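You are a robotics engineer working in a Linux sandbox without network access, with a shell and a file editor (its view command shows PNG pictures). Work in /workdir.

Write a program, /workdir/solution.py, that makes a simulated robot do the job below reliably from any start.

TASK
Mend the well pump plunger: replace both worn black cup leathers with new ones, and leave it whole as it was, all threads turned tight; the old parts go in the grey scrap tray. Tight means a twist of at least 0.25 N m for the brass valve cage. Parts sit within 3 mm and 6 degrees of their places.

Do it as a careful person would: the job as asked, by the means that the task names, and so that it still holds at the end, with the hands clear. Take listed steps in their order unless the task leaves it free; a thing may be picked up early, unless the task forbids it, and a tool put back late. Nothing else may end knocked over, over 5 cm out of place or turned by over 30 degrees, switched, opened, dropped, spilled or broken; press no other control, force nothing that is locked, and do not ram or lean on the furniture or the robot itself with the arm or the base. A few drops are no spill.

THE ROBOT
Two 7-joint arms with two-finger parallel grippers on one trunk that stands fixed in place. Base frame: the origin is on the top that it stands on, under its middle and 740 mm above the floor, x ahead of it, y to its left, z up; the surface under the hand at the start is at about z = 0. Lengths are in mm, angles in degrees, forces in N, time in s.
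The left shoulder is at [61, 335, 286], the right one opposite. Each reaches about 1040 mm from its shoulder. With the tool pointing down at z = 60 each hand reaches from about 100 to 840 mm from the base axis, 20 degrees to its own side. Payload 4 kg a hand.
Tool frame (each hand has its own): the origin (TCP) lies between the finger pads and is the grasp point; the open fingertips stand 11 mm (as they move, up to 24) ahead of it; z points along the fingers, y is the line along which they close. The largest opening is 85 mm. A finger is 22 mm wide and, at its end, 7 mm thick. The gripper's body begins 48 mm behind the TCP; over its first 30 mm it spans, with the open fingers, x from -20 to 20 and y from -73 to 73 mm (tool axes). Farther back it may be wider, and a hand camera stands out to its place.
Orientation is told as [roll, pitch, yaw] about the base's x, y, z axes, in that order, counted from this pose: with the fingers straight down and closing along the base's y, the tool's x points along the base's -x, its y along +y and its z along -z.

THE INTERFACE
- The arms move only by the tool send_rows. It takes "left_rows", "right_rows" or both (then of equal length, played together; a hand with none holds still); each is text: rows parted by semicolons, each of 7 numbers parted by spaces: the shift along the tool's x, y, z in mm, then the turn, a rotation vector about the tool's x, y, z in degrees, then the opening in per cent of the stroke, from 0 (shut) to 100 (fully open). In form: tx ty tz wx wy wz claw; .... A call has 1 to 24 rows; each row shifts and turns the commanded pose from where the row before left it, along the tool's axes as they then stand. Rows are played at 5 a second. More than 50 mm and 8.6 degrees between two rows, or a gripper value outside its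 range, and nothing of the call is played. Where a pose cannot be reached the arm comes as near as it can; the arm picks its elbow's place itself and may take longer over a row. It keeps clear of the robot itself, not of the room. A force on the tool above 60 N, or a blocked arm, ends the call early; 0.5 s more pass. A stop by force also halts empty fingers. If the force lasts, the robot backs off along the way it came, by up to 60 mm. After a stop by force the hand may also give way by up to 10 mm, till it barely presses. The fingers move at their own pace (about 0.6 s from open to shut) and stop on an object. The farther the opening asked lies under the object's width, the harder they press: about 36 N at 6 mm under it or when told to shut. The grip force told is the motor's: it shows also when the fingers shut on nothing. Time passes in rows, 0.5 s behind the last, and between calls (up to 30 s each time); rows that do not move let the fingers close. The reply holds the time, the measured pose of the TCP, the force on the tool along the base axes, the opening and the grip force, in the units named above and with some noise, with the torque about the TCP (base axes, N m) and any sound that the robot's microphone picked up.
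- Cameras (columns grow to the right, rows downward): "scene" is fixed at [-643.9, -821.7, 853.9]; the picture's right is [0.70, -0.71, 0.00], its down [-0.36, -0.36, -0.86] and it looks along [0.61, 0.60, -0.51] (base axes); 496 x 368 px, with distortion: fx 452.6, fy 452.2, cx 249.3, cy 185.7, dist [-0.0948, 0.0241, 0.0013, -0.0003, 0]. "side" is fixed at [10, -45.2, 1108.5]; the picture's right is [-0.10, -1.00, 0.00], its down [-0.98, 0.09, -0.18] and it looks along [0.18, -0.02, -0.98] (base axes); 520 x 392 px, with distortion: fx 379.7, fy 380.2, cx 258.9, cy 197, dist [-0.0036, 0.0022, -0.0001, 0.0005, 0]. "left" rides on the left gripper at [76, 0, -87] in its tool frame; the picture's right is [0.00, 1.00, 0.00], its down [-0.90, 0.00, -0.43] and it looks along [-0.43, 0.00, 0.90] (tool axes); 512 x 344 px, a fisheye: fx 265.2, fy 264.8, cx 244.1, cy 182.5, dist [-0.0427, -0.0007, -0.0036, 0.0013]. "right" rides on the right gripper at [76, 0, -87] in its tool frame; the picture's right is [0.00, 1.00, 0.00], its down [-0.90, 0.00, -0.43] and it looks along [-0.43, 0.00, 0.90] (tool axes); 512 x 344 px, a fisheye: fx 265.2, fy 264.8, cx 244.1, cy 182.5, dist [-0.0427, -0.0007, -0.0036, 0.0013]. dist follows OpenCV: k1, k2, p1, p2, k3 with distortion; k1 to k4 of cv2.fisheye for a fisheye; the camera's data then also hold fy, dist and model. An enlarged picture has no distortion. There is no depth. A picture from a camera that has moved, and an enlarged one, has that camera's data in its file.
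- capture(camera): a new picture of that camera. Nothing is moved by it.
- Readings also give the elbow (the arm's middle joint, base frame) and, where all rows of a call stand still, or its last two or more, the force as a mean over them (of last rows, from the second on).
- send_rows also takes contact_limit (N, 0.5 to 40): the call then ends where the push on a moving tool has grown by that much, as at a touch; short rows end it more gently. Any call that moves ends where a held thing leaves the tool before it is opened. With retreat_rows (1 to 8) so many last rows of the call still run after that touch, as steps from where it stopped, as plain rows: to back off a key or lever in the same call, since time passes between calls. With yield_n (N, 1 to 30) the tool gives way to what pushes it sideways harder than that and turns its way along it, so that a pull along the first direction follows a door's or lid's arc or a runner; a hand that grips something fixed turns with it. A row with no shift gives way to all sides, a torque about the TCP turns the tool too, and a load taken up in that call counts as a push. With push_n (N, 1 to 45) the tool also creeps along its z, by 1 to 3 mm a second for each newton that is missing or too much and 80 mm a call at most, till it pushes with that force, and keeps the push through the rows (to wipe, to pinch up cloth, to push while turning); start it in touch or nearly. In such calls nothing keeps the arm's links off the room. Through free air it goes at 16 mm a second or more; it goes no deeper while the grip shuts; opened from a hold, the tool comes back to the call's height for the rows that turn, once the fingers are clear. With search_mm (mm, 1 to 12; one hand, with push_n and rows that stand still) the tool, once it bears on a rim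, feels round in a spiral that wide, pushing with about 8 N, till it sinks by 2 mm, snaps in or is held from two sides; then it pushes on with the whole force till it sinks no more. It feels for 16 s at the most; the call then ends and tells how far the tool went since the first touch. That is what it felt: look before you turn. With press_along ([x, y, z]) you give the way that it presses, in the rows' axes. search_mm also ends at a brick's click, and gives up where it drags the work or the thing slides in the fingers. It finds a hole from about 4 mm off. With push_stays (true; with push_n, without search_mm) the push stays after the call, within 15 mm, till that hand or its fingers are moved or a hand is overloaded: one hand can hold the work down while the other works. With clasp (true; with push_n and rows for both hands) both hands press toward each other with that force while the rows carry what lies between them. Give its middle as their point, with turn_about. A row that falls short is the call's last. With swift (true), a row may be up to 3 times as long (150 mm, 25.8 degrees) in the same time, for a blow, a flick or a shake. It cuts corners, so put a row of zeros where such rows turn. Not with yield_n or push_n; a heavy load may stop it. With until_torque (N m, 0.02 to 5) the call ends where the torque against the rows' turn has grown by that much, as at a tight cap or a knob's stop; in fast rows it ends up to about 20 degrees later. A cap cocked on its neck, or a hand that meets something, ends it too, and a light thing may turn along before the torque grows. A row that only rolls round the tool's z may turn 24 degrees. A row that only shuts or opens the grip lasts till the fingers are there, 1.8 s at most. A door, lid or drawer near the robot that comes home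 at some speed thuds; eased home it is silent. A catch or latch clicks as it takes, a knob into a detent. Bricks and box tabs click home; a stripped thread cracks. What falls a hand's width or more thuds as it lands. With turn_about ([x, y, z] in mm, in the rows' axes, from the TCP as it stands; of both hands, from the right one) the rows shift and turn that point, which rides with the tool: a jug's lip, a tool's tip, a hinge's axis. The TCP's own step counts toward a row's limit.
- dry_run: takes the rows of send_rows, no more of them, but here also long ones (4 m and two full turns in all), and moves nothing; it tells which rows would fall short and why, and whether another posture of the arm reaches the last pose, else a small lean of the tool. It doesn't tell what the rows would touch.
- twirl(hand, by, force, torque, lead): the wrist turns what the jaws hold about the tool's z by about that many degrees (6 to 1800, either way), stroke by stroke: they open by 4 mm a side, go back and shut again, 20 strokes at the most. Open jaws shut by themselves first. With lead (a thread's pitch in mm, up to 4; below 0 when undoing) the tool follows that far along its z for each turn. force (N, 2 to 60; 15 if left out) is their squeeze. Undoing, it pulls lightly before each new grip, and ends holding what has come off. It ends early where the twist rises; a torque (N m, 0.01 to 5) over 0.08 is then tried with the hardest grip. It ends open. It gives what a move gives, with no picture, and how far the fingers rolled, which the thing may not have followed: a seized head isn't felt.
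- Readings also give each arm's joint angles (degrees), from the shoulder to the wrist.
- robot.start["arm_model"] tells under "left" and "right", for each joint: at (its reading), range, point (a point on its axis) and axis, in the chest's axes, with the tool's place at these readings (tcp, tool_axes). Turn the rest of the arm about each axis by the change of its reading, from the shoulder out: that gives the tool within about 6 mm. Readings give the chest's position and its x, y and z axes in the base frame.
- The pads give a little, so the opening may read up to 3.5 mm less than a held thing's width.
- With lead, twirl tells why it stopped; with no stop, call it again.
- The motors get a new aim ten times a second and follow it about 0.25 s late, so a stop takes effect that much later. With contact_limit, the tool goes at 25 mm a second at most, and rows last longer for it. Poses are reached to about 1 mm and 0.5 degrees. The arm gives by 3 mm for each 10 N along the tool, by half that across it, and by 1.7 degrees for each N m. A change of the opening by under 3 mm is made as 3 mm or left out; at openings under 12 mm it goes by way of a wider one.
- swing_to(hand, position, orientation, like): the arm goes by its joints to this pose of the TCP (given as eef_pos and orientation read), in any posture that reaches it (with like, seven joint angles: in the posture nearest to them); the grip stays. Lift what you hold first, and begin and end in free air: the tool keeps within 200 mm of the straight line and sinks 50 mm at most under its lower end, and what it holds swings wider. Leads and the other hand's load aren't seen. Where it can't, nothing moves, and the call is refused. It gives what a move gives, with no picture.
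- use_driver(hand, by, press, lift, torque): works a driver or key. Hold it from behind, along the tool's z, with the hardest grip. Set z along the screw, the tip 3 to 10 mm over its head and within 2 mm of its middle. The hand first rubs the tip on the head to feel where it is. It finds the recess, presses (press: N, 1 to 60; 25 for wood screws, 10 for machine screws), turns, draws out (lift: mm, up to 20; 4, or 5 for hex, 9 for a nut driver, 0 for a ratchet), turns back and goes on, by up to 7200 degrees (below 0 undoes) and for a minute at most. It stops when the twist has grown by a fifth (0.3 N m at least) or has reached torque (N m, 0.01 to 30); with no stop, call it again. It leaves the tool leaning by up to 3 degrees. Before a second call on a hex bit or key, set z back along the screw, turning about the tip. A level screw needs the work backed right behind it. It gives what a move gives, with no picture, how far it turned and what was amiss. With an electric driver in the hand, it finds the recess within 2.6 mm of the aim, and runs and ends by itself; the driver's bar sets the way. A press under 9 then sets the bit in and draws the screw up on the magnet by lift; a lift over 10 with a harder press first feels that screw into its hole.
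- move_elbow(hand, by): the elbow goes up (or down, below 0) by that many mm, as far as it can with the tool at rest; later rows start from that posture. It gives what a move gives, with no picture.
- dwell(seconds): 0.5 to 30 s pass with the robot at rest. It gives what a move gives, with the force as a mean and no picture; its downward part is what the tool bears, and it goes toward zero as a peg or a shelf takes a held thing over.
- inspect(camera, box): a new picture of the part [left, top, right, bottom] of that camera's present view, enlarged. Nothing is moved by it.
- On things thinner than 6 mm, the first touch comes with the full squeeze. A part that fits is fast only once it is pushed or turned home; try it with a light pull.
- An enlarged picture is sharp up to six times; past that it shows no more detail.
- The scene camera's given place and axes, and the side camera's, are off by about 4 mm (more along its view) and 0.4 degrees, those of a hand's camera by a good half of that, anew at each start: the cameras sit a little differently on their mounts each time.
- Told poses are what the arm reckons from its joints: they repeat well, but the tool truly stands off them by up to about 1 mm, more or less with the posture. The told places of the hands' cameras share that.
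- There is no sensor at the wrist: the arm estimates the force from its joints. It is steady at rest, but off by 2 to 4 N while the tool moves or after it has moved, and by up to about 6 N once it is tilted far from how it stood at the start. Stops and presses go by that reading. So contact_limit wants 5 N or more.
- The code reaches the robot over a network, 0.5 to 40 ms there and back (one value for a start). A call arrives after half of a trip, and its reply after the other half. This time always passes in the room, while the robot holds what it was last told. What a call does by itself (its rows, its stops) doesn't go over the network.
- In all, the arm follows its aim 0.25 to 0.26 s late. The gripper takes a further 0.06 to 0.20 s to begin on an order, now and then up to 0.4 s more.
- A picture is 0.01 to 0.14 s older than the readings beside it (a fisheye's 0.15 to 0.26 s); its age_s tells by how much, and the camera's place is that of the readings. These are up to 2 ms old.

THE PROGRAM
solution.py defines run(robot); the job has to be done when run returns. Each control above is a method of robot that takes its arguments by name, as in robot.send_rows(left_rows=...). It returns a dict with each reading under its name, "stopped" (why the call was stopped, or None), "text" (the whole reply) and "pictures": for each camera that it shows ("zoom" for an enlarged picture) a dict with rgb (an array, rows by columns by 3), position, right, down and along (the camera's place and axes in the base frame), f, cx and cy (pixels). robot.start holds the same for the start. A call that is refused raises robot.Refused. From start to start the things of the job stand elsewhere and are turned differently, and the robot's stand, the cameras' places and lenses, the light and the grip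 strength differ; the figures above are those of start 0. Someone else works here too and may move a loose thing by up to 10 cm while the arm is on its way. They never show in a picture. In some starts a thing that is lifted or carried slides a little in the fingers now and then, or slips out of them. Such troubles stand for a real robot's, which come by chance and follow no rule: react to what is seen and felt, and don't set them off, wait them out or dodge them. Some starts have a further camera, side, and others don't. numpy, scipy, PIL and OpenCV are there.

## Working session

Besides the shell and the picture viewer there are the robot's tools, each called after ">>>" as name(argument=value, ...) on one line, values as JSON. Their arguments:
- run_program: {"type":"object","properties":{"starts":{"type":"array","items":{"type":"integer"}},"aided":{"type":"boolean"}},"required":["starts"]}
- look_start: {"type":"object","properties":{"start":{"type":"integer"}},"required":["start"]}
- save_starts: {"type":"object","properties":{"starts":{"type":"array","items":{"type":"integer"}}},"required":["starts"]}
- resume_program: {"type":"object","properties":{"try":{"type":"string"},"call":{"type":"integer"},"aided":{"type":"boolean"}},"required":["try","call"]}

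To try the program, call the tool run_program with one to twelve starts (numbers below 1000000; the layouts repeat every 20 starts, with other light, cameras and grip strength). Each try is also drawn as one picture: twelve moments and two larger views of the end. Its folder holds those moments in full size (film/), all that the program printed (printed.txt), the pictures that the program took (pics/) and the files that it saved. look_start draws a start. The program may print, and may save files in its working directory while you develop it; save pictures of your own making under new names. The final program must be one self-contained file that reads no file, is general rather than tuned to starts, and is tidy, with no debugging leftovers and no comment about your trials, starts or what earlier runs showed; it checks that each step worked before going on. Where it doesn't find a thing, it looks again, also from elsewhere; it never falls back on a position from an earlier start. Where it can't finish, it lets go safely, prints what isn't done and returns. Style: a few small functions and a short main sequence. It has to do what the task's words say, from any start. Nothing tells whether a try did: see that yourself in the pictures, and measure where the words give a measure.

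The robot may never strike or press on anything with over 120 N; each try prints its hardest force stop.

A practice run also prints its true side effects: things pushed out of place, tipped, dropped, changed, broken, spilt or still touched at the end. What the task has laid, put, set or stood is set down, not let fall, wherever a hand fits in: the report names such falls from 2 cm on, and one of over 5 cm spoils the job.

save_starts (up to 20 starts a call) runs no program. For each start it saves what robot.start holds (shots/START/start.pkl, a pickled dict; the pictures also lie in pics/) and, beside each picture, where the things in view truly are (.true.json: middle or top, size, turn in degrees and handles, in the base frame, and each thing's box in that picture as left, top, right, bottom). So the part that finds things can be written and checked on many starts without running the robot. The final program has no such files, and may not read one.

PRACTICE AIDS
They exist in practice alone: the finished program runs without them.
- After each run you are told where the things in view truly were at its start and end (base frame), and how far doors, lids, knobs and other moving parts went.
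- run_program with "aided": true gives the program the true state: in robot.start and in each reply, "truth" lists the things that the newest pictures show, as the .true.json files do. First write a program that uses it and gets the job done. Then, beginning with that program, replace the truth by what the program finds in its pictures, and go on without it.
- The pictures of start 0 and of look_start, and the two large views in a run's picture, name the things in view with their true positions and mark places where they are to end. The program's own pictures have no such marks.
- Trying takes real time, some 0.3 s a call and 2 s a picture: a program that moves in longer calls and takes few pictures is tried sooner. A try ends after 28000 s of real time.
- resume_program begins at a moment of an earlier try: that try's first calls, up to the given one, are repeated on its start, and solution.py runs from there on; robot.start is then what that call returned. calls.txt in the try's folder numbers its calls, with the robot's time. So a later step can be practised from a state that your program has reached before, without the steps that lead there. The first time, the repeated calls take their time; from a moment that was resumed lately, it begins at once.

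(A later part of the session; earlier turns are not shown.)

>>> run_program(starts=[21,22,24,35,36,37], aided=true)

```text
start 21: the program ran to its end; ended at 37 s after 25 calls; force stops 0; side effects: none; picture: runs/011_start21/film.png
truly, at the start (base frame, mm): new tan cup leather middle [303.0, 208.0, 9.0], turned 93.0 degrees; bronze spacer middle [210.0, 50.0, 64.0], turned -90.0 degrees; new tan cup leather middle [382.0, 303.0, 9.0], turned -177.0 degrees; brass valve cage middle [210.0, 50.0, 109.0], turned -90.0 degrees; worn black cup leather middle [210.0, 50.0, 57.0], turned -90.0 degrees; worn black cup leather middle [210.0, 50.0, 84.0], turned -90.0 degrees; well scrap top [220.0, -200.0, 4.0], turned -90.0 degrees; pump plunger leaflet middle [554.0, 176.0, 133.0], turned -93.0 degrees; pump cylinder middle [610.0, 500.0, 135.0], turned -90.0 degrees; grey scrap tray middle [220.0, -200.0, 17.0], turned -90.0 degrees
truly, at the end (base frame, mm): new tan cup leather middle [303.0, 208.0, 9.0], turned 93.0 degrees; bronze spacer middle [210.0, 50.0, 64.0], turned -90.0 degrees; new tan cup leather middle [382.0, 303.0, 9.0], turned -177.0 degrees; brass valve cage middle [210.0, 50.0, 109.0], turned -90.0 degrees; worn black cup leather middle [210.0, 50.0, 57.0], turned -90.0 degrees; worn black cup leather middle [210.0, 50.0, 84.0], turned -90.0 degrees; well scrap top [220.0, -200.0, 4.0], turned -90.0 degrees
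om [510.0, 40.0, 8.0] -> [507.5, 40.6, 8.0] yaw=-2.0 axis=[0.0, 0.0, 1.0] score=0.65 tint=[-0.17, -0.14, -0.95] cpu=0.1
       fit vise from [225.0, -230.0, 8.0] -> [225.6, -230.0, 8.0] yaw=90.5 axis=[0.0, 0.0, 1.0] score=0.48 tint=[-0.18, -0.09, -0.35] cpu=0.1
       fit vise from [225.0, -165.0, 8.0] -> [224.4, -163.8, 8.0] yaw=90.0 axis=[0.0, 0.0, 1.0] score=0.46 tint=[-0.19, -0.09, -0.3] cpu=0.1
  13 r inspect zoom<look<find
       fit vise from [208.8, 50.6, 8.0] -> [209.7, 49.9, 8.0] yaw=-0.0 axis=[0.0, 0.0, 1.0] score=0.66 tint=[-0.22, -0.21, -0.6] cpu=0.2
  15 r inspect zoom<look<find
       fit vise from [507.5, 40.6, 8.0] -> [508.6, 39.0, 8.0] yaw=-2.8 axis=[0.0, 0.0, 1.0] score=0.71 tint=[-0.24, -0.21, -1.0] cpu=0.2
  -> find found
== find scrap tray
  16 r go<travel<find               t=21.5 p=[269.7, -89.6, 399.8] o=[0.3, 10.4, -89.9] F=[-0.1, 0.5, -1.3] M=[-0.23, -0.14, 0.07] w=85.2 q=[38, -5, -3, 95, -8, 83, 50] 
  18 r capture view<find<survey
       fit scrap tray from [220.0, -195.0, 33.0] -> [220.0, -193.8, 33.0] yaw=-0.0 axis=[0.0, 0.0, 1.0] score=0.79 tint=[-0.19, -0.09, -0.26] cpu=0.0
       fit scrap tray from [480.0, 55.0, 33.0] -> [478.8, 55.0, 33.0] yaw=-1.3 axis=[0.0, 0.0, 1.0] score=0.45 tint=[-0.06, -0.02, -0.57] cpu=0.0
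       fit scrap tray from [625.0, 25.0, 33.0] -> [621.9, 27.5, 33.0] yaw=88.7 axis=[0.0, 0.0, 1.0] score=0.49 tint=[-0.09, -0.0, -0.1] cpu=0.0
       fit scrap tray from [625.0, 75.0, 33.0] -> [624.4, 71.2, 33.0] yaw=86.2 axis=[0.0, 0.0, 1.0] score=0.38 tint=[-0.09, 0.0, -0.22] cpu=0.0
  20 r inspect zoom<look<find
       fit scrap tray from [220.0, -193.8, 33.0] -> [219.5, -199.0, 33.0] yaw=0.3 axis=[0.0, 0.0, 1.0] score=0.71 tint=[-0.18, -0.09, -0.25] cpu=0.2
  -> find found
  21 r go<travel<calibrate          t=28.3 p=[508.8, 39.1, 199.8] o=[0.3, -0.2, 169.7] F=[-1.0, -0.6, 0.7] M=[-0.13, -0.31, 0.06] w=85.2 q=[45, 42, 12, 65, -9, 74, -44] 
  23 r inspect zoom<calibrate<survey
       fit valve cage from [508.6, 39.0, 138.0] -> [516.2, 31.6, 139.4] yaw=27.0 axis=[0.0, 0.0, 1.0] score=0.10 tint=[-0.0, -0.01, -0.05] cpu=0.8
Not done: the valve cage was not seen on the plunger
  24 r go<leave                     t=33.4 p=[269.2, -90.6, 400.2] o=[0.3, 10.4, -90.0] F=[0.4, 0.7, 0.1] M=[-0.29, -0.11, -0.07] w=85.2 q=[38, -5, -3, 95, -8, 83, 50] 
  25 r swing<park<leave             t=37.0 p=[260.2, -420.4, 500.1] o=[-0.1, 0.0, -143.3] F=[0.9, 1.5, 0.1] M=[-0.26, 0.13, -0.03] w=85.2 q=[-23, -10, 1, 80, 0, 110, 61]

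start 22: the program ran to its end; ended at 84 s after 50 calls; force stops 0; side effects: none; picture: runs/011_start22/film.png
truly, at the start (base frame, mm): new tan cup leather middle [273.0, 188.0, 9.0], turned 3.0 degrees; bronze spacer middle [260.0, 50.0, 64.0], turned -90.0 degrees; new tan cup leather middle [110.0, 65.0, 9.0], turned 27.0 degrees; brass valve cage middle [260.0, 50.0, 109.0], turned -90.0 degrees; worn black cup leather middle [260.0, 50.0, 57.0], turned -90.0 degrees; worn black cup leather middle [260.0, 50.0, 84.0], turned -90.0 degrees; well scrap top [270.0, -200.0, 4.0], turned -90.0 degrees; pump plunger leaflet middle [543.0, 146.0, 133.0], turned -105.0 degrees; grey scrap tray middle [270.0, -200.0, 17.0], turned -90.0 degrees; pump cylinder middle [660.0, 500.0, 135.0], turned -90.0 degrees
truly, at the end (base frame, mm): new tan cup leather middle [273.0, 188.0, 9.0], turned 3.0 degrees; bronze spacer middle [260.0, 50.0, 64.0], turned -90.0 degrees; new tan cup leather middle [110.0, 65.0, 9.0], turned 27.0 degrees; brass valve cage middle [260.0, 50.0, 109.0], turned -90.0 degrees; worn black cup leather middle [260.0, 50.0, 57.0], turned -90.0 degrees; worn black cup leather middle [260.0, 50.0, 84.0], turned -90.0 degrees; well scrap top [270.0, -200.0, 4.0], turned -90.0 degrees
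             t=56.0 p=[269.4, 89.2, 400.0] o=[-0.3, 10.0, 89.6] F=[-1.0, -0.3, 0.8] M=[0.04, -0.09, 0.16] w=85.1 q=[39, -5, -2, 95, -8, 83, 49] 
  36 l swing<park<leave             t=59.6 p=[259.9, 419.7, 500.3] o=[-0.2, 0.1, 142.9] F=[-1.0, -0.9, -0.5] M=[0.02, -0.24, 0.21] w=85.1 q=[-24, -10, 1, 80, 0, 110, 62] 
  37 r swing<use<travel             t=63.2 p=[270.5, -90.1, 399.6] o=[0.2, 10.0, -90.0] F=[-1.1, -0.4, -0.6] M=[0.24, -0.04, 0.06] w=85.1 q=[41, -5, 0, 95, -7, 83, 49] 
  38 r go<travel<find               t=65.2 p=[269.4, 30.1, 400.2] o=[-0.3, 35.0, -90.0] F=[-2.3, -1.7, -0.4] M=[0.12, -0.35, -0.05] w=85.1 q=[42, -4, 1, 104, -30, 60, 60] 
  40 r capture view<find<survey
       fit vise from [260.0, 50.0, 8.0] -> [260.0, 50.0, 8.0] yaw=-0.5 axis=[0.0, 0.0, 1.0] score=0.89 tint=[-0.23, -0.22, -0.75] cpu=0.0
       fit vise from [470.0, 45.0, 8.0] -> [471.2, 45.6, 8.0] yaw=175.0 axis=[0.0, 0.0, 1.0] score=0.34 tint=[-0.13, -0.09, -1.18] cpu=0.0
       fit vise from [260.0, 95.0, 8.0] -> [260.0, 91.9, 8.0] yaw=-0.5 axis=[0.0, 0.0, 1.0] score=0.39 tint=[-0.05, -0.06, -0.43] cpu=0.0
       fit vise from [280.0, -140.0, 8.0] -> [278.8, -138.1, 8.0] yaw=97.9 axis=[0.0, 0.0, 1.0] score=0.35 tint=[-0.18, -0.08, -0.41] cpu=0.0
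  42 r inspect zoom<look<find
       fit vise from [260.0, 50.0, 8.0] -> [261.8, 50.0, 8.0] yaw=-0.1 axis=[0.0, 0.0, 1.0] score=0.68 tint=[-0.23, -0.22, -0.74] cpu=0.2
  43 r go<leave<use                 t=69.2 p=[269.9, -89.5, 400.1] o=[0.2, 10.3, -90.1] F=[-1.2, -1.1, -1.2] M=[0.24, -0.18, -0.07] w=85.1 q=[40, -5, -1, 95, -8, 83, 49] 
  44 r swing<park<leave             t=72.8 p=[259.8, -420.7, 500.5] o=[0.3, 0.0, -143.1] F=[-1.1, 0.2, -0.5] M=[-0.06, 0.06, -0.03] w=85.1 q=[-23, -10, 1, 80, 0, 110, 61] 
  45 l swing<use<travel             t=76.4 p=[269.6, 90.1, 399.6] o=[-0.2, 10.0, 90.0] F=[-0.1, -0.2, 0.0] M=[-0.1, -0.15, 0.01] w=85.1 q=[37, -5, -4, 95, -8, 83, 49] 
  46 l go<travel<find               t=77.7 p=[270.0, -30.1, 400.3] o=[0.3, 34.8, 90.0] F=[-1.6, -0.1, -1.1] M=[0.02, -0.18, 0.17] w=85.1 q=[38, -4, -2, 103, -30, 60, 60] 
  48 l capture view<find<survey
Not done: the vise was not found
  49 l go<leave                     t=80.1 p=[270.2, 89.8, 400.8] o=[-0.1, 10.1, 90.1] F=[-0.3, -1.2, -0.2] M=[0.18, -0.01, 0.25] w=85.1 q=[36, -4, -4, 94, -8, 83, 50] 
  50 l swing<park<leave             t=83.7 p=[259.9, 420.8, 500.2] o=[-0.1, 0.1, 142.9] F=[-0.1, 0.4, -0.5] M=[-0.26, 0.13, 0.07] w=85.1 q=[-24, -10, 0, 80, 0, 110, 62]

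start 24: the program ran to its end; ended at 637 s after 551 calls; force stops 0; side effects: none; picture: runs/011_start24/film.png
truly, at the start (base frame, mm): new tan cup leather middle [284.0, 335.0, 9.0], turned 140.0 degrees; bronze spacer middle [210.0, 0.0, 64.0], turned -90.0 degrees; new tan cup leather middle [162.0, 219.0, 9.0], turned 127.0 degrees; brass valve cage middle [210.0, 0.0, 109.0], turned -90.0 degrees; worn black cup leather middle [210.0, 0.0, 57.0], turned -90.0 degrees; worn black cup leather middle [210.0, 0.0, 84.0], turned -90.0 degrees; well scrap top [220.0, -250.0, 4.0], turned -90.0 degrees; pump plunger leaflet middle [472.0, -95.0, 133.0], turned -91.0 degrees
truly, at the end (base frame, mm): new tan cup leather middle [284.0, 335.0, 9.0], turned 140.0 degrees; bronze spacer middle [299.0, -106.0, 12.0], turned -120.0 degrees; new tan cup leather middle [162.0, 219.0, 9.0], turned 127.0 degrees; brass valve cage middle [271.0, 134.0, 29.0], turned -180.0 degrees; worn black cup leather middle [210.0, 0.0, 57.0], turned -90.0 degrees; worn black cup leather middle [221.0, -214.0, 13.0], turned -120.0 degrees; well scrap top [220.0, -250.0, 4.0], turned -90.0 degrees
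             t=625.9 p=[30.5, -69.9, 288.7] o=[0.2, -4.0, -40.2] F=[-0.6, 0.2, 0.4] M=[0.04, 0.18, -0.05] w=65.2 q=[65, -2, -33, 112, 2, 73, 41] ["right hand out of reach, approached as far as the arm can: row 1 (row 1: the arm would meet the robot's body; short by 33.0 mm and"]
 543 r grip<take<move               t=626.6 p=[30.5, -69.9, 288.7] o=[0.2, -4.0, -40.2] F=[-0.5, 0.3, 0.4] M=[0.03, 0.2, -0.06] w=65.2 q=[65, -2, -33, 112, 2, 73, 41] 
  -> take False
  -> grasp ('right', 315, -15)
 544 r go<travel<take               t=627.4 p=[30.5, -69.9, 288.7] o=[0.2, -4.0, -40.2] F=[-0.6, 0.3, 0.3] M=[0.03, 0.17, -0.06] w=65.2 q=[65, -2, -33, 112, 2, 73, 41] ["right hand out of reach, approached as far as the arm can: row 1 (row 1: the arm would meet the robot's body; short by 30.0 mm and"]
 545 r go<travel<take               t=628.1 p=[30.5, -69.9, 288.7] o=[0.2, -4.0, -40.2] F=[-0.7, 0.3, 0.4] M=[0.04, 0.17, -0.06] w=65.2 q=[65, -2, -33, 112, 2, 73, 41] ["right hand out of reach, approached as far as the arm can: row 1 (row 1: the arm would meet the robot's body; short by 33.0 mm and"]
 546 r grip<take<move               t=628.9 p=[30.5, -69.9, 288.7] o=[0.2, -4.0, -40.2] F=[-0.8, 0.3, 0.3] M=[0.04, 0.15, -0.06] w=65.2 q=[65, -2, -33, 112, 2, 73, 41] 
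  -> take False
  -> grasp ('right', 45, -15)
 547 r go<travel<take               t=629.7 p=[30.5, -69.9, 288.7] o=[0.2, -4.0, -40.2] F=[-0.6, 0.2, 0.3] M=[0.05, 0.18, -0.07] w=65.2 q=[65, -2, -33, 112, 2, 73, 41] ["right hand out of reach, approached as far as the arm can: row 1 (row 1: the arm would meet the robot's body; short by 19.0 mm and"]
 548 r go<travel<take               t=630.4 p=[30.5, -69.9, 288.7] o=[0.2, -4.0, -40.2] F=[-0.6, 0.3, 0.3] M=[0.04, 0.18, -0.06] w=65.2 q=[65, -2, -33, 112, 2, 73, 41] ["right hand out of reach, approached as far as the arm can: row 1 (row 1: the arm would meet the robot's body; short by 24.0 mm and"]
 549 r grip<take<move               t=631.1 p=[30.5, -69.9, 288.7] o=[0.2, -4.0, -40.2] F=[-0.7, 0.4, 0.5] M=[0.03, 0.17, -0.07] w=65.2 q=[65, -2, -33, 112, 2, 73, 41] 
  -> take False
Not done: the worn leather did not get to its place
 550 r go<leave                     t=633.4 p=[270.6, -90.3, 400.4] o=[0.1, 10.1, -90.1] F=[-1.6, 1.1, -0.7] M=[-0.08, -0.2, 0.01] w=65.2 q=[39, -5, -2, 95, -8, 83, 49] 
 551 r swing<park<leave             t=637.0 p=[260.0, -420.1, 500.0] o=[0.0, 0.3, -143.6] F=[0.4, 2.5, -0.9] M=[-0.29, 0.01, 0.09] w=65.2 q=[-24, -10, 0, 80, 0, 110, 61]

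start 35: the program ran to its end; ended at 92 s after 52 calls; force stops 0; side effects: none; picture: runs/011_start35/film.png
truly, at the start (base frame, mm): new tan cup leather middle [183.0, 257.0, 9.0], turned -108.0 degrees; bronze spacer middle [160.0, 50.0, 64.0], turned -90.0 degrees; new tan cup leather middle [8.0, 109.0, 9.0], turned 62.0 degrees; brass valve cage middle [160.0, 50.0, 109.0], turned -90.0 degrees; worn black cup leather middle [160.0, 50.0, 57.0], turned -90.0 degrees; worn black cup leather middle [160.0, 50.0, 84.0], turned -90.0 degrees; well scrap top [170.0, -200.0, 4.0], turned -90.0 degrees; pump plunger leaflet middle [480.0, 82.0, 133.0], turned -75.0 degrees; pump cylinder middle [560.0, 500.0, 135.0], turned -90.0 degrees
truly, at the end (base frame, mm): new tan cup leather middle [183.0, 257.0, 9.0], turned -108.0 degrees; bronze spacer middle [160.0, 50.0, 64.0], turned -90.0 degrees; new tan cup leather middle [8.0, 109.0, 9.0], turned 62.0 degrees; brass valve cage middle [160.0, 50.0, 109.0], turned -90.0 degrees; worn black cup leather middle [160.0, 50.0, 57.0], turned -90.0 degrees; worn black cup leather middle [160.0, 50.0, 84.0], turned -90.0 degrees; well scrap top [170.0, -200.0, 4.0], turned -90.0 degrees
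3, 0.5] M=[0.12, 0.09, -0.02] w=85.2 q=[36, -4, -5, 95, -8, 83, 49] 
  34 l go<travel<find               t=60.8 p=[270.4, 279.9, 400.8] o=[-0.1, 10.1, 89.8] F=[1.1, -1.3, 1.7] M=[0.31, 0.04, -0.07] w=85.2 q=[30, -16, 21, 103, -4, 91, 80] 
  36 l capture view<find<survey
  37 l go<leave<use                 t=64.3 p=[270.1, 91.2, 399.9] o=[0.2, 10.1, 89.9] F=[1.4, -1.4, 0.6] M=[0.31, 0.27, -0.09] w=85.2 q=[38, -4, -3, 95, -8, 84, 50] 
  38 l swing<park<leave             t=67.9 p=[260.5, 420.7, 500.0] o=[0.2, 0.0, 143.4] F=[-0.3, -1.6, 0.6] M=[0.12, 0.11, 0.04] w=85.2 q=[-23, -10, 1, 80, 0, 110, 61] 
  39 r swing<use<travel             t=71.5 p=[269.9, -90.0, 399.4] o=[-0.2, 10.0, -90.2] F=[-0.4, -0.6, 0.9] M=[0.14, -0.25, 0.05] w=85.2 q=[41, -4, 0, 95, -8, 83, 49] 
  40 r go<travel<find               t=72.8 p=[270.7, 30.1, 400.2] o=[0.6, 34.8, -89.4] F=[-0.6, -0.4, -1.1] M=[0.14, -0.43, 0.02] w=85.2 q=[42, -4, 1, 104, -30, 60, 60] 
  42 r capture view<find<survey
       fit vise from [160.0, 50.0, 8.0] -> [161.9, 50.0, 8.0] yaw=0.5 axis=[0.0, 0.0, 1.0] score=0.82 tint=[-0.2, -0.19, -0.51] cpu=0.0
       fit vise from [175.0, -155.0, 8.0] -> [176.2, -158.1, 8.0] yaw=91.4 axis=[0.0, 0.0, 1.0] score=0.41 tint=[-0.17, -0.07, -0.35] cpu=0.0
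  44 r inspect zoom<look<find
       fit vise from [161.9, 50.0, 8.0] -> [163.3, 49.3, 8.0] yaw=0.3 axis=[0.0, 0.0, 1.0] score=0.66 tint=[-0.2, -0.18, -0.61] cpu=0.2
  45 r go<leave<use                 t=76.5 p=[269.5, -90.3, 400.1] o=[-0.3, 10.4, -90.2] F=[-0.3, 0.0, -0.5] M=[-0.05, -0.02, 0.11] w=85.2 q=[40, -5, -1, 95, -8, 83, 50] 
  46 r swing<park<leave             t=80.1 p=[260.0, -420.1, 499.8] o=[-0.1, -0.1, -143.5] F=[-0.6, -0.5, -0.9] M=[0.29, -0.02, 0.03] w=85.2 q=[-24, -10, 0, 80, 0, 110, 61] 
  47 l swing<use<travel             t=83.7 p=[269.9, 90.9, 399.7] o=[0.0, 10.0, 90.2] F=[0.7, -0.2, 1.5] M=[0.16, 0.06, -0.04] w=85.2 q=[34, -5, -6, 95, -8, 83, 50] 
  48 l go<travel<find               t=85.0 p=[270.1, -30.3, 400.3] o=[0.1, 34.7, 89.8] F=[-0.4, -2.1, 2.1] M=[0.48, -0.09, -0.12] w=85.2 q=[35, -4, -5, 103, -31, 60, 60] 
  50 l capture view<find<survey
Not done: the vise was not found
  51 l go<leave                     t=88.1 p=[268.7, 88.6, 399.4] o=[-0.1, 9.9, 89.9] F=[-1.2, -0.3, 1.5] M=[0.13, -0.2, 0.01] w=85.2 q=[40, -5, -2, 95, -7, 83, 49] 
  52 l swing<park<leave             t=91.7 p=[259.7, 419.8, 500.2] o=[0.1, 0.1, 143.2] F=[-0.2, -1.8, 0.4] M=[0.2, -0.04, 0.0] w=85.2 q=[-24, -10, 1, 80, 0, 111, 61]

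start 36: the program ran to its end; ended at 1186 s after 1032 calls; force stops 0; side effects: none; picture: runs/011_start36/film.png
truly, at the start (base frame, mm): new tan cup leather middle [276.0, 34.0, 9.0], turned -126.0 degrees; bronze spacer middle [310.0, -100.0, 64.0], turned -90.0 degrees; new tan cup leather middle [312.0, 127.0, 9.0], turned -40.0 degrees; brass valve cage middle [310.0, -100.0, 109.0], turned -90.0 degrees; worn black cup leather middle [310.0, -100.0, 57.0], turned -90.0 degrees; worn black cup leather middle [310.0, -100.0, 84.0], turned -90.0 degrees; well scrap top [320.0, -350.0, 4.0], turned -90.0 degrees; pump plunger leaflet middle [571.0, -14.0, 133.0], turned -86.0 degrees; grey scrap tray middle [320.0, -350.0, 17.0], turned -90.0 degrees; pump cylinder middle [710.0, 350.0, 135.0], turned -90.0 degrees
truly, at the end (base frame, mm): new tan cup leather middle [310.0, -100.0, 56.0], turned 174.0 degrees; bronze spacer middle [310.0, -99.0, 64.0], turned -91.0 degrees; new tan cup leather middle [310.0, -100.0, 84.0], turned -55.0 degrees; brass valve cage middle [310.0, -100.0, 109.0], turned 104.0 degrees; worn black cup leather middle [320.0, -383.0, 13.0], turned -47.0 degrees; worn black cup leather middle [320.0, -312.0, 13.0], turned -120.0 degrees; well scrap top [320.0, -350.0, 4.0], turned -90.0 degrees
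=1167.1 p=[309.9, -99.2, 143.4] o=[-0.1, 0.1, -76.6] F=[0.4, 0.0, 3.0] M=[0.13, -0.1, 0.2] w=30.0 q=[-6, 68, -102, 118, 65, 90, -11] 
STRIP 17 0.2 30.0
1019 r roll<_tighten2               t=1167.9 p=[309.9, -99.4, 143.3] o=[0.0, 0.3, -78.8] F=[2.0, 1.5, 4.5] M=[0.23, 0.12, 0.09] w=30.0 q=[-6, 68, -102, 119, 65, 89, -13] 
1020 r _tighten2                    t=1168.9 p=[309.9, -99.4, 143.3] o=[0.0, 0.3, -78.9] F=[1.8, 1.4, 4.3] M=[0.29, 0.06, 0.04] w=30.0 q=[-6, 68, -102, 119, 65, 89, -13] 
STRIP 18 0.04 30.0
1021 r roll<_tighten2               t=1169.6 p=[309.9, -99.2, 143.3] o=[-0.1, 0.2, -80.7] F=[0.2, 0.7, 5.0] M=[0.08, -0.04, 0.06] w=30.0 q=[-6, 68, -102, 118, 65, 89, -15] 
1022 r _tighten2                    t=1170.7 p=[310.0, -99.3, 143.3] o=[-0.1, 0.2, -80.7] F=[0.3, 0.8, 5.2] M=[0.0, 0.05, 0.0] w=30.0 q=[-6, 68, -102, 118, 65, 89, -15] 
STRIP 19 0.0 30.0
1023 r roll<_tighten2               t=1171.4 p=[309.9, -99.3, 143.2] o=[0.0, 0.3, -82.4] F=[2.2, 0.4, 3.9] M=[0.26, 0.02, 0.18] w=29.5 q=[-6, 67, -101, 119, 65, 88, -16] 
1024 r _tighten2                    t=1172.4 p=[309.9, -99.3, 143.2] o=[0.0, 0.3, -82.5] F=[2.1, 0.4, 3.9] M=[0.27, 0.06, 0.09] w=29.5 q=[-6, 67, -101, 119, 65, 88, -16] 
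STRIP 20 0.09 29.5
1025 r roll<_tighten2               t=1173.2 p=[310.0, -99.2, 143.2] o=[-0.1, 0.2, -84.8] F=[0.9, 2.4, 3.9] M=[0.16, -0.03, 0.13] w=29.5 q=[-7, 67, -101, 118, 64, 88, -18] 
1026 r _tighten2                    t=1174.2 p=[310.0, -99.3, 143.2] o=[-0.2, 0.3, -85.0] F=[0.3, 2.6, 3.8] M=[0.18, -0.06, 0.13] w=29.5 q=[-7, 67, -101, 118, 64, 88, -19] 
STRIP 21 0.13 29.5
1027 r grip<release_cage<_tighten2  t=1175.6 p=[309.9, -99.3, 143.1] o=[-0.2, 0.3, -85.0] F=[-0.6, 0.2, 0.8] M=[0.09, -0.03, -0.04] w=44.0 q=[-7, 67, -101, 118, 64, 88, -19] 
1029 r inspect zoom<look<release_cage
       fit valve cage from [309.8, -99.9, 136.4] -> [309.8, -100.2, 137.0] yaw=-105.9 axis=[0.0, 0.0, 1.0] score=0.57 tint=[0.14, 0.71, -0.71] cpu=0.2
tight: True
1030 r go<rise<leave                t=1177.7 p=[309.8, -100.3, 199.5] o=[0.1, -0.1, -85.0] F=[-0.6, -1.1, 2.1] M=[0.28, -0.05, -0.21] w=44.0 q=[-8, 62, -106, 113, 58, 92, -16] 
1031 r go<leave                     t=1179.5 p=[270.1, -89.4, 399.5] o=[-0.1, 9.8, -90.0] F=[0.0, -0.1, 1.1] M=[0.17, 0.0, -0.18] w=44.0 q=[-16, 45, -124, 93, 40, 101, -11] 
1032 r swing<park<leave             t=1185.7 p=[259.8, -420.1, 499.6] o=[0.0, 0.1, -142.8] F=[-0.2, -0.4, 0.3] M=[0.22, 0.14, 0.03] w=44.0 q=[-27, -10, -2, 80, 0, 110, 62]

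start 37: the program ran to its end; ended at 2329 s after 2321 calls; force stops 0; side effects: none; picture: runs/011_start37/film.png
truly, at the start (base frame, mm): new tan cup leather middle [419.0, 353.0, 9.0], turned -180.0 degrees; bronze spacer middle [310.0, 50.0, 64.0], turned -90.0 degrees; new tan cup leather middle [263.0, 223.0, 9.0], turned -56.0 degrees; brass valve cage middle [310.0, 50.0, 109.0], turned -90.0 degrees; worn black cup leather middle [310.0, 50.0, 57.0], turned -90.0 degrees; worn black cup leather middle [310.0, 50.0, 84.0], turned -90.0 degrees; well scrap top [320.0, -200.0, 4.0], turned -90.0 degrees; grey scrap tray middle [320.0, -200.0, 17.0], turned -90.0 degrees
truly, at the end (base frame, mm): new tan cup leather middle [419.0, 353.0, 9.0], turned -180.0 degrees; bronze spacer middle [310.0, 50.0, 64.0], turned -90.0 degrees; new tan cup leather middle [263.0, 223.0, 9.0], turned -56.0 degrees; brass valve cage middle [191.0, 50.0, 29.0], turned 165.0 degrees; worn black cup leather middle [310.0, 50.0, 57.0], turned -90.0 degrees; worn black cup leather middle [356.0, 184.0, 9.0], turned -60.0 degrees; well scrap top [320.0, -200.0, 4.0], turned -90.0 degrees

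        TRUTH worn black cup leather [([356.0, 184.0, 124.0], -60.0, 1)]
2310 l inspect zoom<look_in_hand<set_down
       fit worn leather from [355.3, 184.8, 131.9] -> [354.9, 184.8, 130.2] yaw=119.7 axis=[0.0, 0.0, 1.0] score=0.45 tint=[-0.0, 0.01, -2.29] cpu=0.2
  -> look_in_hand (np.float64(-0.2), [-0.19, 0.28, 7.69])
2311 l go<set_down<put              t=2310.0 p=[354.8, 185.1, 69.9] o=[-0.3, 0.1, 119.8] F=[1.8, -2.0, 1.6] M=[0.26, 0.3, 0.2] w=48.5 q=[155, -56, 102, 129, 68, 62, -35] 
        TRUTH worn black cup leather [([355.0, 184.0, 56.0], -60.0, 1)]
2312 l go<lower<set_down            t=2311.3 p=[355.2, 184.9, 54.4] o=[-0.1, -0.5, 120.3] F=[0.8, -3.4, 2.4] M=[0.41, 0.08, 0.24] w=48.5 q=[157, -58, 104, 129, 71, 61, -37] 
        TRUTH worn black cup leather [([356.0, 184.0, 40.0], -59.0, 1)]
2313 l go<lower<set_down            t=2312.6 p=[354.7, 184.8, 38.0] o=[0.4, 0.0, 119.9] F=[2.0, -2.4, 1.4] M=[0.18, 0.27, 0.29] w=48.5 q=[157, -60, 106, 130, 74, 59, -38] 
        TRUTH worn black cup leather [([355.0, 184.0, 24.0], -60.0, 0)]
2314 l go<lower<set_down            t=2314.0 p=[355.8, 185.2, 22.9] o=[-0.1, -0.2, 119.9] F=[1.7, -1.8, 0.0] M=[0.23, 0.33, 0.34] w=48.5 q=[159, -62, 109, 130, 78, 59, -40] 
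        TRUTH worn black cup leather [([356.0, 184.0, 9.0], -60.0, 1)]
  -> set_down True
2315 l grip<put<move                t=2314.9 p=[355.7, 185.1, 22.8] o=[-0.1, -0.1, 119.9] F=[1.8, -1.6, 0.1] M=[0.22, 0.34, 0.34] w=58.7 q=[159, -62, 109, 130, 78, 59, -40] 
        TRUTH worn black cup leather [([356.0, 184.0, 9.0], -60.0, 0)]
2316 l go<rise<put                  t=2316.2 p=[355.4, 184.9, 103.3] o=[-0.2, -0.4, 120.3] F=[1.6, -2.5, -0.4] M=[0.32, 0.28, 0.02] w=59.3 q=[153, -53, 97, 126, 62, 65, -31] 
2318 l inspect zoom<look<put
       fit worn leather from [355.5, 185.3, 17.0] -> [356.2, 185.1, 17.0] yaw=119.9 axis=[0.0, 0.0, 1.0] score=0.35 tint=[-0.05, -0.01, -1.83] cpu=0.1
  -> put False
Not done: the worn leather did not get to its place
2319 l go<rise<leave                t=2318.5 p=[354.4, 185.2, 200.1] o=[-0.3, 0.0, 120.2] F=[1.3, -2.5, 0.1] M=[0.38, 0.34, 0.09] w=59.3 q=[146, -46, 83, 118, 48, 76, -22] 
2320 l go<leave                     t=2320.5 p=[270.3, 91.1, 400.8] o=[0.2, 10.3, 89.7] F=[0.4, -0.4, -0.5] M=[0.03, 0.2, 0.07] w=59.3 q=[151, -39, 56, 96, 33, 95, -2] 
2321 l swing<park<leave             t=2329.0 p=[260.6, 419.4, 500.9] o=[-0.2, 0.0, 145.0] F=[1.1, -2.4, 0.4] M=[0.26, 0.02, 0.1] w=59.3 q=[-22, -10, 1, 80, 0, 110, 59]
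```

```bash
cd /workdir; cat > dev/brief.sh <<'E'
#!/bin/bash
f=$1/log.txt; [ -f $f ] || f=$1/printed.txt
grep -E '^==|^  ->|fit |REFUSED|Not done|TIGHT|\["|\[.(stopped|heard|left h|right h)' $f | sed -e 's/np.float64//g' -e 's/ axis=\[0.0, 0.0, 1.0\]//' -e 's/ F=.*q=\[[^]]*\]//' -e 's/ cpu=.*//' -e 's/; the commanded pose.*//' | cut -c1-${2:-190}
E
chmod +x dev/brief.sh; dev/brief.sh runs/011_start24 | awk '/== move worn/{n++} n>=1' | head -70; grep STRIP runs/011_start36/printed.txt | tr '\n' ';'
```

```text
== move worn leather
  -> grasp ('left', 75, 0)
       fit worn leather from [209.9, -0.0, 93.0] -> [211.1, 1.0, 90.8] yaw=-0.0 score=0.56 tint=[-0.03, -0.01, -1.74]
  -> take True
       fit scrap tray from [220.3, -252.4, 33.0] -> [221.4, -247.9, 33.0] yaw=0.0 score=0.45 tint=[-0.2, -0.09, -0.51]
== find scrap tray
       fit scrap tray from [220.0, -250.0, 33.0] -> [222.5, -250.0, 33.0] yaw=-0.0 score=0.56 tint=[-0.2, -0.1, -0.44]
       fit scrap tray from [420.0, -220.0, 33.0] -> [420.0, -220.0, 33.0] yaw=-0.4 score=0.58 tint=[-0.15, -0.08, -0.85]
       fit scrap tray from [460.0, -245.0, 33.0] -> [461.9, -243.1, 33.0] yaw=91.3 score=0.47 tint=[-0.14, -0.06, -0.83]
       fit scrap tray from [-30.0, 45.0, 33.0] -> [-32.5, 46.9, 33.0] yaw=91.3 score=0.44 tint=[-0.14, -0.22, -1.36]
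       fit scrap tray from [420.0, -220.0, 33.0] -> [421.4, -220.3, 33.0] yaw=-0.9 score=0.51 tint=[-0.12, -0.06, -1.02]
  -> find found
       fit scrap tray from [421.4, -220.3, 33.0] -> [534.2, -270.6, 33.0] yaw=0.5 score=0.35 tint=[-0.11, -0.01, -0.4]
== find scrap tray
       fit scrap tray from [440.0, -85.0, 33.0] -> [440.0, -82.5, 33.0] yaw=-0.0 score=0.59 tint=[-0.11, -0.02, 0.02]
       fit scrap tray from [440.0, -35.0, 33.0] -> [440.0, -35.0, 33.0] yaw=0.8 score=0.46 tint=[-0.11, -0.01, 0.18]
       fit scrap tray from [465.0, 60.0, 33.0] -> [463.8, 59.4, 33.0] yaw=90.4 score=0.46 tint=[-0.11, -0.01, 0.18]
       fit scrap tray from [440.0, 25.0, 33.0] -> [438.8, 21.9, 33.0] yaw=0.8 score=0.45 tint=[-0.11, -0.01, 0.12]
       fit scrap tray from [440.0, -82.5, 33.0] -> [438.6, -75.0, 33.0] yaw=0.9 score=0.40 tint=[-0.11, -0.01, 0.14]
       fit scrap tray from [440.0, -35.0, 33.0] -> [439.1, -35.1, 33.0] yaw=0.8 score=0.41 tint=[-0.1, -0.01, 0.08]
       fit scrap tray from [463.8, 59.4, 33.0] -> [455.5, 64.2, 33.0] yaw=88.7 score=0.35 tint=[-0.11, -0.02, 0.06]
       fit scrap tray from [438.8, 21.9, 33.0] -> [438.4, 34.8, 33.0] yaw=0.6 score=0.45 tint=[-0.11, -0.01, 0.07]
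       fit scrap tray from [470.0, 40.0, 33.0] -> [471.2, 36.2, 33.0] yaw=75.0 score=0.48 tint=[-0.11, -0.01, 0.17]
       fit scrap tray from [435.0, 20.0, 33.0] -> [440.6, 18.8, 33.0] yaw=165.0 score=0.40 tint=[-0.11, -0.01, 0.18]
       fit scrap tray from [-150.0, 480.0, 33.0] -> [-147.5, 477.5, 33.0] yaw=143.6 score=0.28 tint=[-0.08, -0.03, -0.24]
       fit scrap tray from [471.2, 36.2, 33.0] -> [471.2, 36.5, 33.0] yaw=75.5 score=0.46 tint=[-0.11, -0.01, 0.12]
       fit scrap tray from [440.6, 18.8, 33.0] -> [440.7, 18.7, 33.0] yaw=165.5 score=0.40 tint=[-0.11, -0.01, 0.2]
       fit scrap tray from [225.0, -250.0, 33.0] -> [223.8, -251.2, 33.0] yaw=0.4 score=0.86 tint=[-0.19, -0.1, -0.3]
       fit scrap tray from [455.0, -240.0, 33.0] -> [455.0, -238.8, 33.0] yaw=-0.0 score=0.29 tint=[-0.24, -0.19, -1.03]
       fit scrap tray from [225.0, -210.0, 33.0] -> [223.8, -215.0, 33.0] yaw=0.4 score=0.42 tint=[-0.19, -0.1, -0.33]
       fit scrap tray from [-35.0, -25.0, 33.0] -> [-35.6, -25.6, 33.0] yaw=89.2 score=0.31 tint=[-0.13, -0.14, -0.7]
       fit scrap tray from [223.8, -251.2, 33.0] -> [221.9, -250.4, 33.0] yaw=0.3 score=0.80 tint=[-0.2, -0.1, -0.34]
  -> find found
       fit scrap tray from [221.9, -250.4, 33.0] -> [223.0, -248.2, 33.0] yaw=0.2 score=0.47 tint=[-0.2, -0.09, -0.47]
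== find scrap tray
       fit scrap tray from [220.0, -250.0, 33.0] -> [221.9, -249.4, 33.0] yaw=0.4 score=0.59 tint=[-0.2, -0.1, -0.46]
       fit scrap tray from [475.0, -245.0, 33.0] -> [475.0, -244.4, 33.0] yaw=91.3 score=0.50 tint=[-0.2, -0.13, -0.99]
       fit scrap tray from [435.0, -220.0, 33.0] -> [438.1, -220.0, 33.0] yaw=1.3 score=0.57 tint=[-0.15, -0.1, -0.91]
       fit scrap tray from [-30.0, 45.0, 33.0] -> [-31.2, 46.9, 33.0] yaw=90.5 score=0.44 tint=[-0.15, -0.21, -1.47]
       fit scrap tray from [221.9, -249.4, 33.0] -> [222.6, -250.0, 33.0] yaw=0.2 score=0.51 tint=[-0.2, -0.09, -0.52]
  -> find found
       fit scrap tray from [222.6, -250.0, 33.0] -> [222.9, -248.8, 33.0] yaw=-0.6 score=0.44 tint=[-0.2, -0.09, -0.48]
== find scrap tray
       fit scrap tray from [220.0, -250.0, 33.0] -> [222.5, -249.4, 33.0] yaw=-0.0 score=0.61 tint=[-0.2, -0.1, -0.46]
       fit scrap tray from [435.0, -220.0, 33.0] -> [438.1, -220.0, 33.0] yaw=1.3 score=0.58 tint=[-0.15, -0.09, -0.91]
       fit scrap tray from [475.0, -245.0, 33.0] -> [474.4, -244.4, 33.0] yaw=90.8 score=0.51 tint=[-0.19, -0.14, -1.01]
       fit scrap tray from [-30.0, 45.0, 33.0] -> [-32.5, 46.9, 33.0] yaw=91.8 score=0.44 tint=[-0.15, -0.22, -1.39]
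       fit scrap tray from [222.5, -249.4, 33.0] -> [220.5, -250.1, 33.0] yaw=0.3 score=0.63 tint=[-0.2, -0.09, -0.52]
  -> find found
       fit scrap tray from [220.5, -250.1, 33.0] -> [223.0, -248.1, 33.0] yaw=0.4 score=0.45 tint=[-0.2, -0.09, -0.6]
== find scrap tray
       fit scrap tray from [220.0, -250.0, 33.0] -> [222.5, -249.4, 33.0] yaw=-0.0 score=0.61 tint=[-0.2, -0.1, -0.4]
       fit scrap tray from [475.0, -245.0, 33.0] -> [475.0, -244.4, 33.0] yaw=90.8 score=0.50 tint=[-0.2, -0.14, -0.96]
       fit scrap tray from [435.0, -220.0, 33.0] -> [438.1, -220.0, 33.0] yaw=1.3 score=0.59 tint=[-0.16, -0.09, -0.86]
       fit scrap tray from [-30.0, 45.0, 33.0] -> [-31.2, 47.5, 33.0] yaw=90.4 score=0.43 tint=[-0.16, -0.22, -1.38]
       fit scrap tray from [222.5, -249.4, 33.0] -> [220.9, -250.2, 33.0] yaw=0.3 score=0.66 tint=[-0.2, -0.09, -0.54]
  -> find found
       fit scrap tray from [220.9, -250.2, 33.0] -> [222.6, -248.8, 33.0] yaw=-0.7 score=0.44 tint=[-0.2, -0.09, -0.47]
== find scrap tray
       fit scrap tray from [220.0, -250.0, 33.0] -> [222.5, -250.0, 33.0] yaw=-0.4 score=0.59 tint=[-0.2, -0.09, -0.43]
       fit scrap tray from [435.0, -220.0, 33.0] -> [438.1, -220.0, 33.0] yaw=1.3 score=0.57 tint=[-0.16, -0.1, -0.88]
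       fit scrap tray from [475.0, -245.0, 33.0] -> [475.0, -244.4, 33.0] yaw=91.3 score=0.50 tint=[-0.19, -0.14, -0.95]
       fit scrap tray from [585.0, -240.0, 33.0] -> [581.9, -240.6, 33.0] yaw=90.8 score=0.49 tint=[-0.1, -0.01, 0.14]
       fit scrap tray from [222.5, -250.0, 33.0] -> [220.7, -248.9, 33.0] yaw=0.2 score=0.63 tint=[-0.2, -0.1, -0.38]
  -> find found
       fit scrap tray from [220.7, -248.9, 33.0] -> [222.4, -248.5, 33.0] yaw=-0.5 score=0.44 tint=[-0.2, -0.09, -0.55]
== find scrap tray
       fit scrap tray from [220.0, -250.0, 33.0] -> [222.5, -250.0, 33.0] yaw=-0.0 score=0.60 tint=[-0.2, -0.1, -0.42]
       fit scrap tray from [475.0, -245.0, 33.0] -> [475.0, -244.4, 33.0] yaw=90.8 score=0.50 tint=[-0.2, -0.14, -0.97]
       fit scrap tray from [435.0, -220.0, 33.0] -> [438.8, -220.0, 33.0] yaw=1.3 score=0.59 tint=[-0.16, -0.09, -0.86]
STRIP 0 0.18 26.0;STRIP 1 0.45 26.5;STRIP 2 0.45 26.5;STRIP 3 0.51 26.8;STRIP 4 0.44 27.2;STRIP 5 0.44 27.5;STRIP 6 0.34 28.0;STRIP 7 0.36 28.5;STRIP 8 0.32 28.8;STRIP 9 0.3 28.8;STRIP 10 0.44 29.2;STRIP 11 0.25 29.2;STRIP 12 0.17 29.5;STRIP 13 0.32 29.5;STRIP 14 0.13 30.0;STRIP 15 0.13 30.0;STRIP 16 0.34 30.0;STRIP 17 0.2 30.0;STRIP 18 0.04 30.0;STRIP 19 0.0 30.0;STRIP 20 0.09 29.5;STRIP 21 0.13 29.5;
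```

```bash
cd /workdir && dev/brief.sh runs/011_start37 | awk '/== move worn/{n++} n>=1' | head -40
```

```text
== move worn leather
  -> grasp ('left', 90, 0)
       fit worn leather from [309.5, 50.0, 93.0] -> [309.6, 51.5, 90.4] yaw=-0.0 score=0.41 tint=[-0.03, -0.03, -2.08]
  -> take True
       fit scrap tray from [321.7, -201.2, 33.0] -> [321.7, -199.7, 33.0] yaw=-0.6 score=0.42 tint=[-0.19, -0.09, -0.43]
== find scrap tray
       fit scrap tray from [320.0, -200.0, 33.0] -> [320.6, -198.8, 33.0] yaw=-0.0 score=0.60 tint=[-0.19, -0.09, -0.42]
       fit scrap tray from [-80.0, 120.0, 33.0] -> [-78.1, 119.4, 33.0] yaw=-0.0 score=0.36 tint=[-0.11, -0.15, -1.2]
       fit scrap tray from [320.0, -160.0, 33.0] -> [320.6, -158.8, 33.0] yaw=-0.0 score=0.28 tint=[-0.19, -0.09, -0.54]
       fit scrap tray from [320.0, -240.0, 33.0] -> [321.2, -230.6, 33.0] yaw=-0.4 score=0.25 tint=[-0.19, -0.09, -0.49]
       fit scrap tray from [320.6, -198.8, 33.0] -> [319.3, -197.1, 33.0] yaw=-0.0 score=0.53 tint=[-0.19, -0.1, -0.54]
  -> find found
       fit scrap tray from [319.3, -197.1, 33.0] -> [320.7, -198.3, 33.0] yaw=-0.9 score=0.44 tint=[-0.19, -0.09, -0.41]
== find scrap tray
       fit scrap tray from [320.0, -200.0, 33.0] -> [320.6, -199.4, 33.0] yaw=0.4 score=0.63 tint=[-0.19, -0.09, -0.33]
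       fit scrap tray from [-80.0, 120.0, 33.0] -> [-78.1, 118.8, 33.0] yaw=0.8 score=0.36 tint=[-0.11, -0.16, -1.12]
       fit scrap tray from [320.0, -150.0, 33.0] -> [321.9, -151.2, 33.0] yaw=-1.7 score=0.25 tint=[-0.19, -0.09, -0.46]
       fit scrap tray from [320.0, -240.0, 33.0] -> [321.2, -236.9, 33.0] yaw=-0.4 score=0.23 tint=[-0.2, -0.09, -0.43]
       fit scrap tray from [320.6, -199.4, 33.0] -> [319.4, -199.1, 33.0] yaw=-0.1 score=0.56 tint=[-0.19, -0.09, -0.56]
  -> find found
       fit scrap tray from [319.4, -199.1, 33.0] -> [320.6, -198.8, 33.0] yaw=-0.8 score=0.43 tint=[-0.19, -0.09, -0.49]
== find scrap tray
       fit scrap tray from [320.0, -200.0, 33.0] -> [320.6, -198.1, 33.0] yaw=0.4 score=0.64 tint=[-0.2, -0.09, -0.35]
       fit scrap tray from [320.0, -155.0, 33.0] -> [320.6, -154.4, 33.0] yaw=-0.0 score=0.27 tint=[-0.19, -0.09, -0.5]
       fit scrap tray from [-80.0, 120.0, 33.0] -> [-78.8, 118.8, 33.0] yaw=0.4 score=0.35 tint=[-0.09, -0.13, -1.16]
       fit scrap tray from [-55.0, 35.0, 33.0] -> [-55.0, 37.5, 33.0] yaw=86.2 score=0.24 tint=[-0.15, -0.15, -1.17]
       fit scrap tray from [320.6, -198.1, 33.0] -> [319.3, -197.3, 33.0] yaw=-0.1 score=0.58 tint=[-0.19, -0.09, -0.52]
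  -> find found
       fit scrap tray from [319.3, -197.3, 33.0] -> [321.0, -199.4, 33.0] yaw=-0.8 score=0.43 tint=[-0.19, -0.09, -0.45]
== find scrap tray
       fit scrap tray from [320.0, -200.0, 33.0] -> [321.2, -198.1, 33.0] yaw=0.8 score=0.62 tint=[-0.19, -0.09, -0.29]
       fit scrap tray from [-80.0, 120.0, 33.0] -> [-78.1, 118.1, 33.0] yaw=0.4 score=0.36 tint=[-0.1, -0.14, -1.09]
       fit scrap tray from [320.0, -155.0, 33.0] -> [320.0, -155.0, 33.0] yaw=0.8 score=0.26 tint=[-0.19, -0.09, -0.44]
       fit scrap tray from [-55.0, 35.0, 33.0] -> [-53.8, 35.6, 33.0] yaw=88.7 score=0.24 tint=[-0.13, -0.17, -1.08]
       fit scrap tray from [321.2, -198.1, 33.0] -> [319.5, -196.9, 33.0] yaw=0.0 score=0.55 tint=[-0.19, -0.09, -0.51]
  -> find found
       fit scrap tray from [319.5, -196.9, 33.0] -> [320.8, -198.1, 33.0] yaw=-1.1 score=0.43 tint=[-0.19, -0.09, -0.45]
== find scrap tray
       fit scrap tray from [320.0, -200.0, 33.0] -> [320.6, -198.8, 33.0] yaw=0.8 score=0.61 tint=[-0.19, -0.1, -0.37]
       fit scrap tray from [-80.0, 105.0, 33.0] -> [-78.8, 103.8, 33.0] yaw=-0.4 score=0.32 tint=[-0.12, -0.18, -1.25]
```

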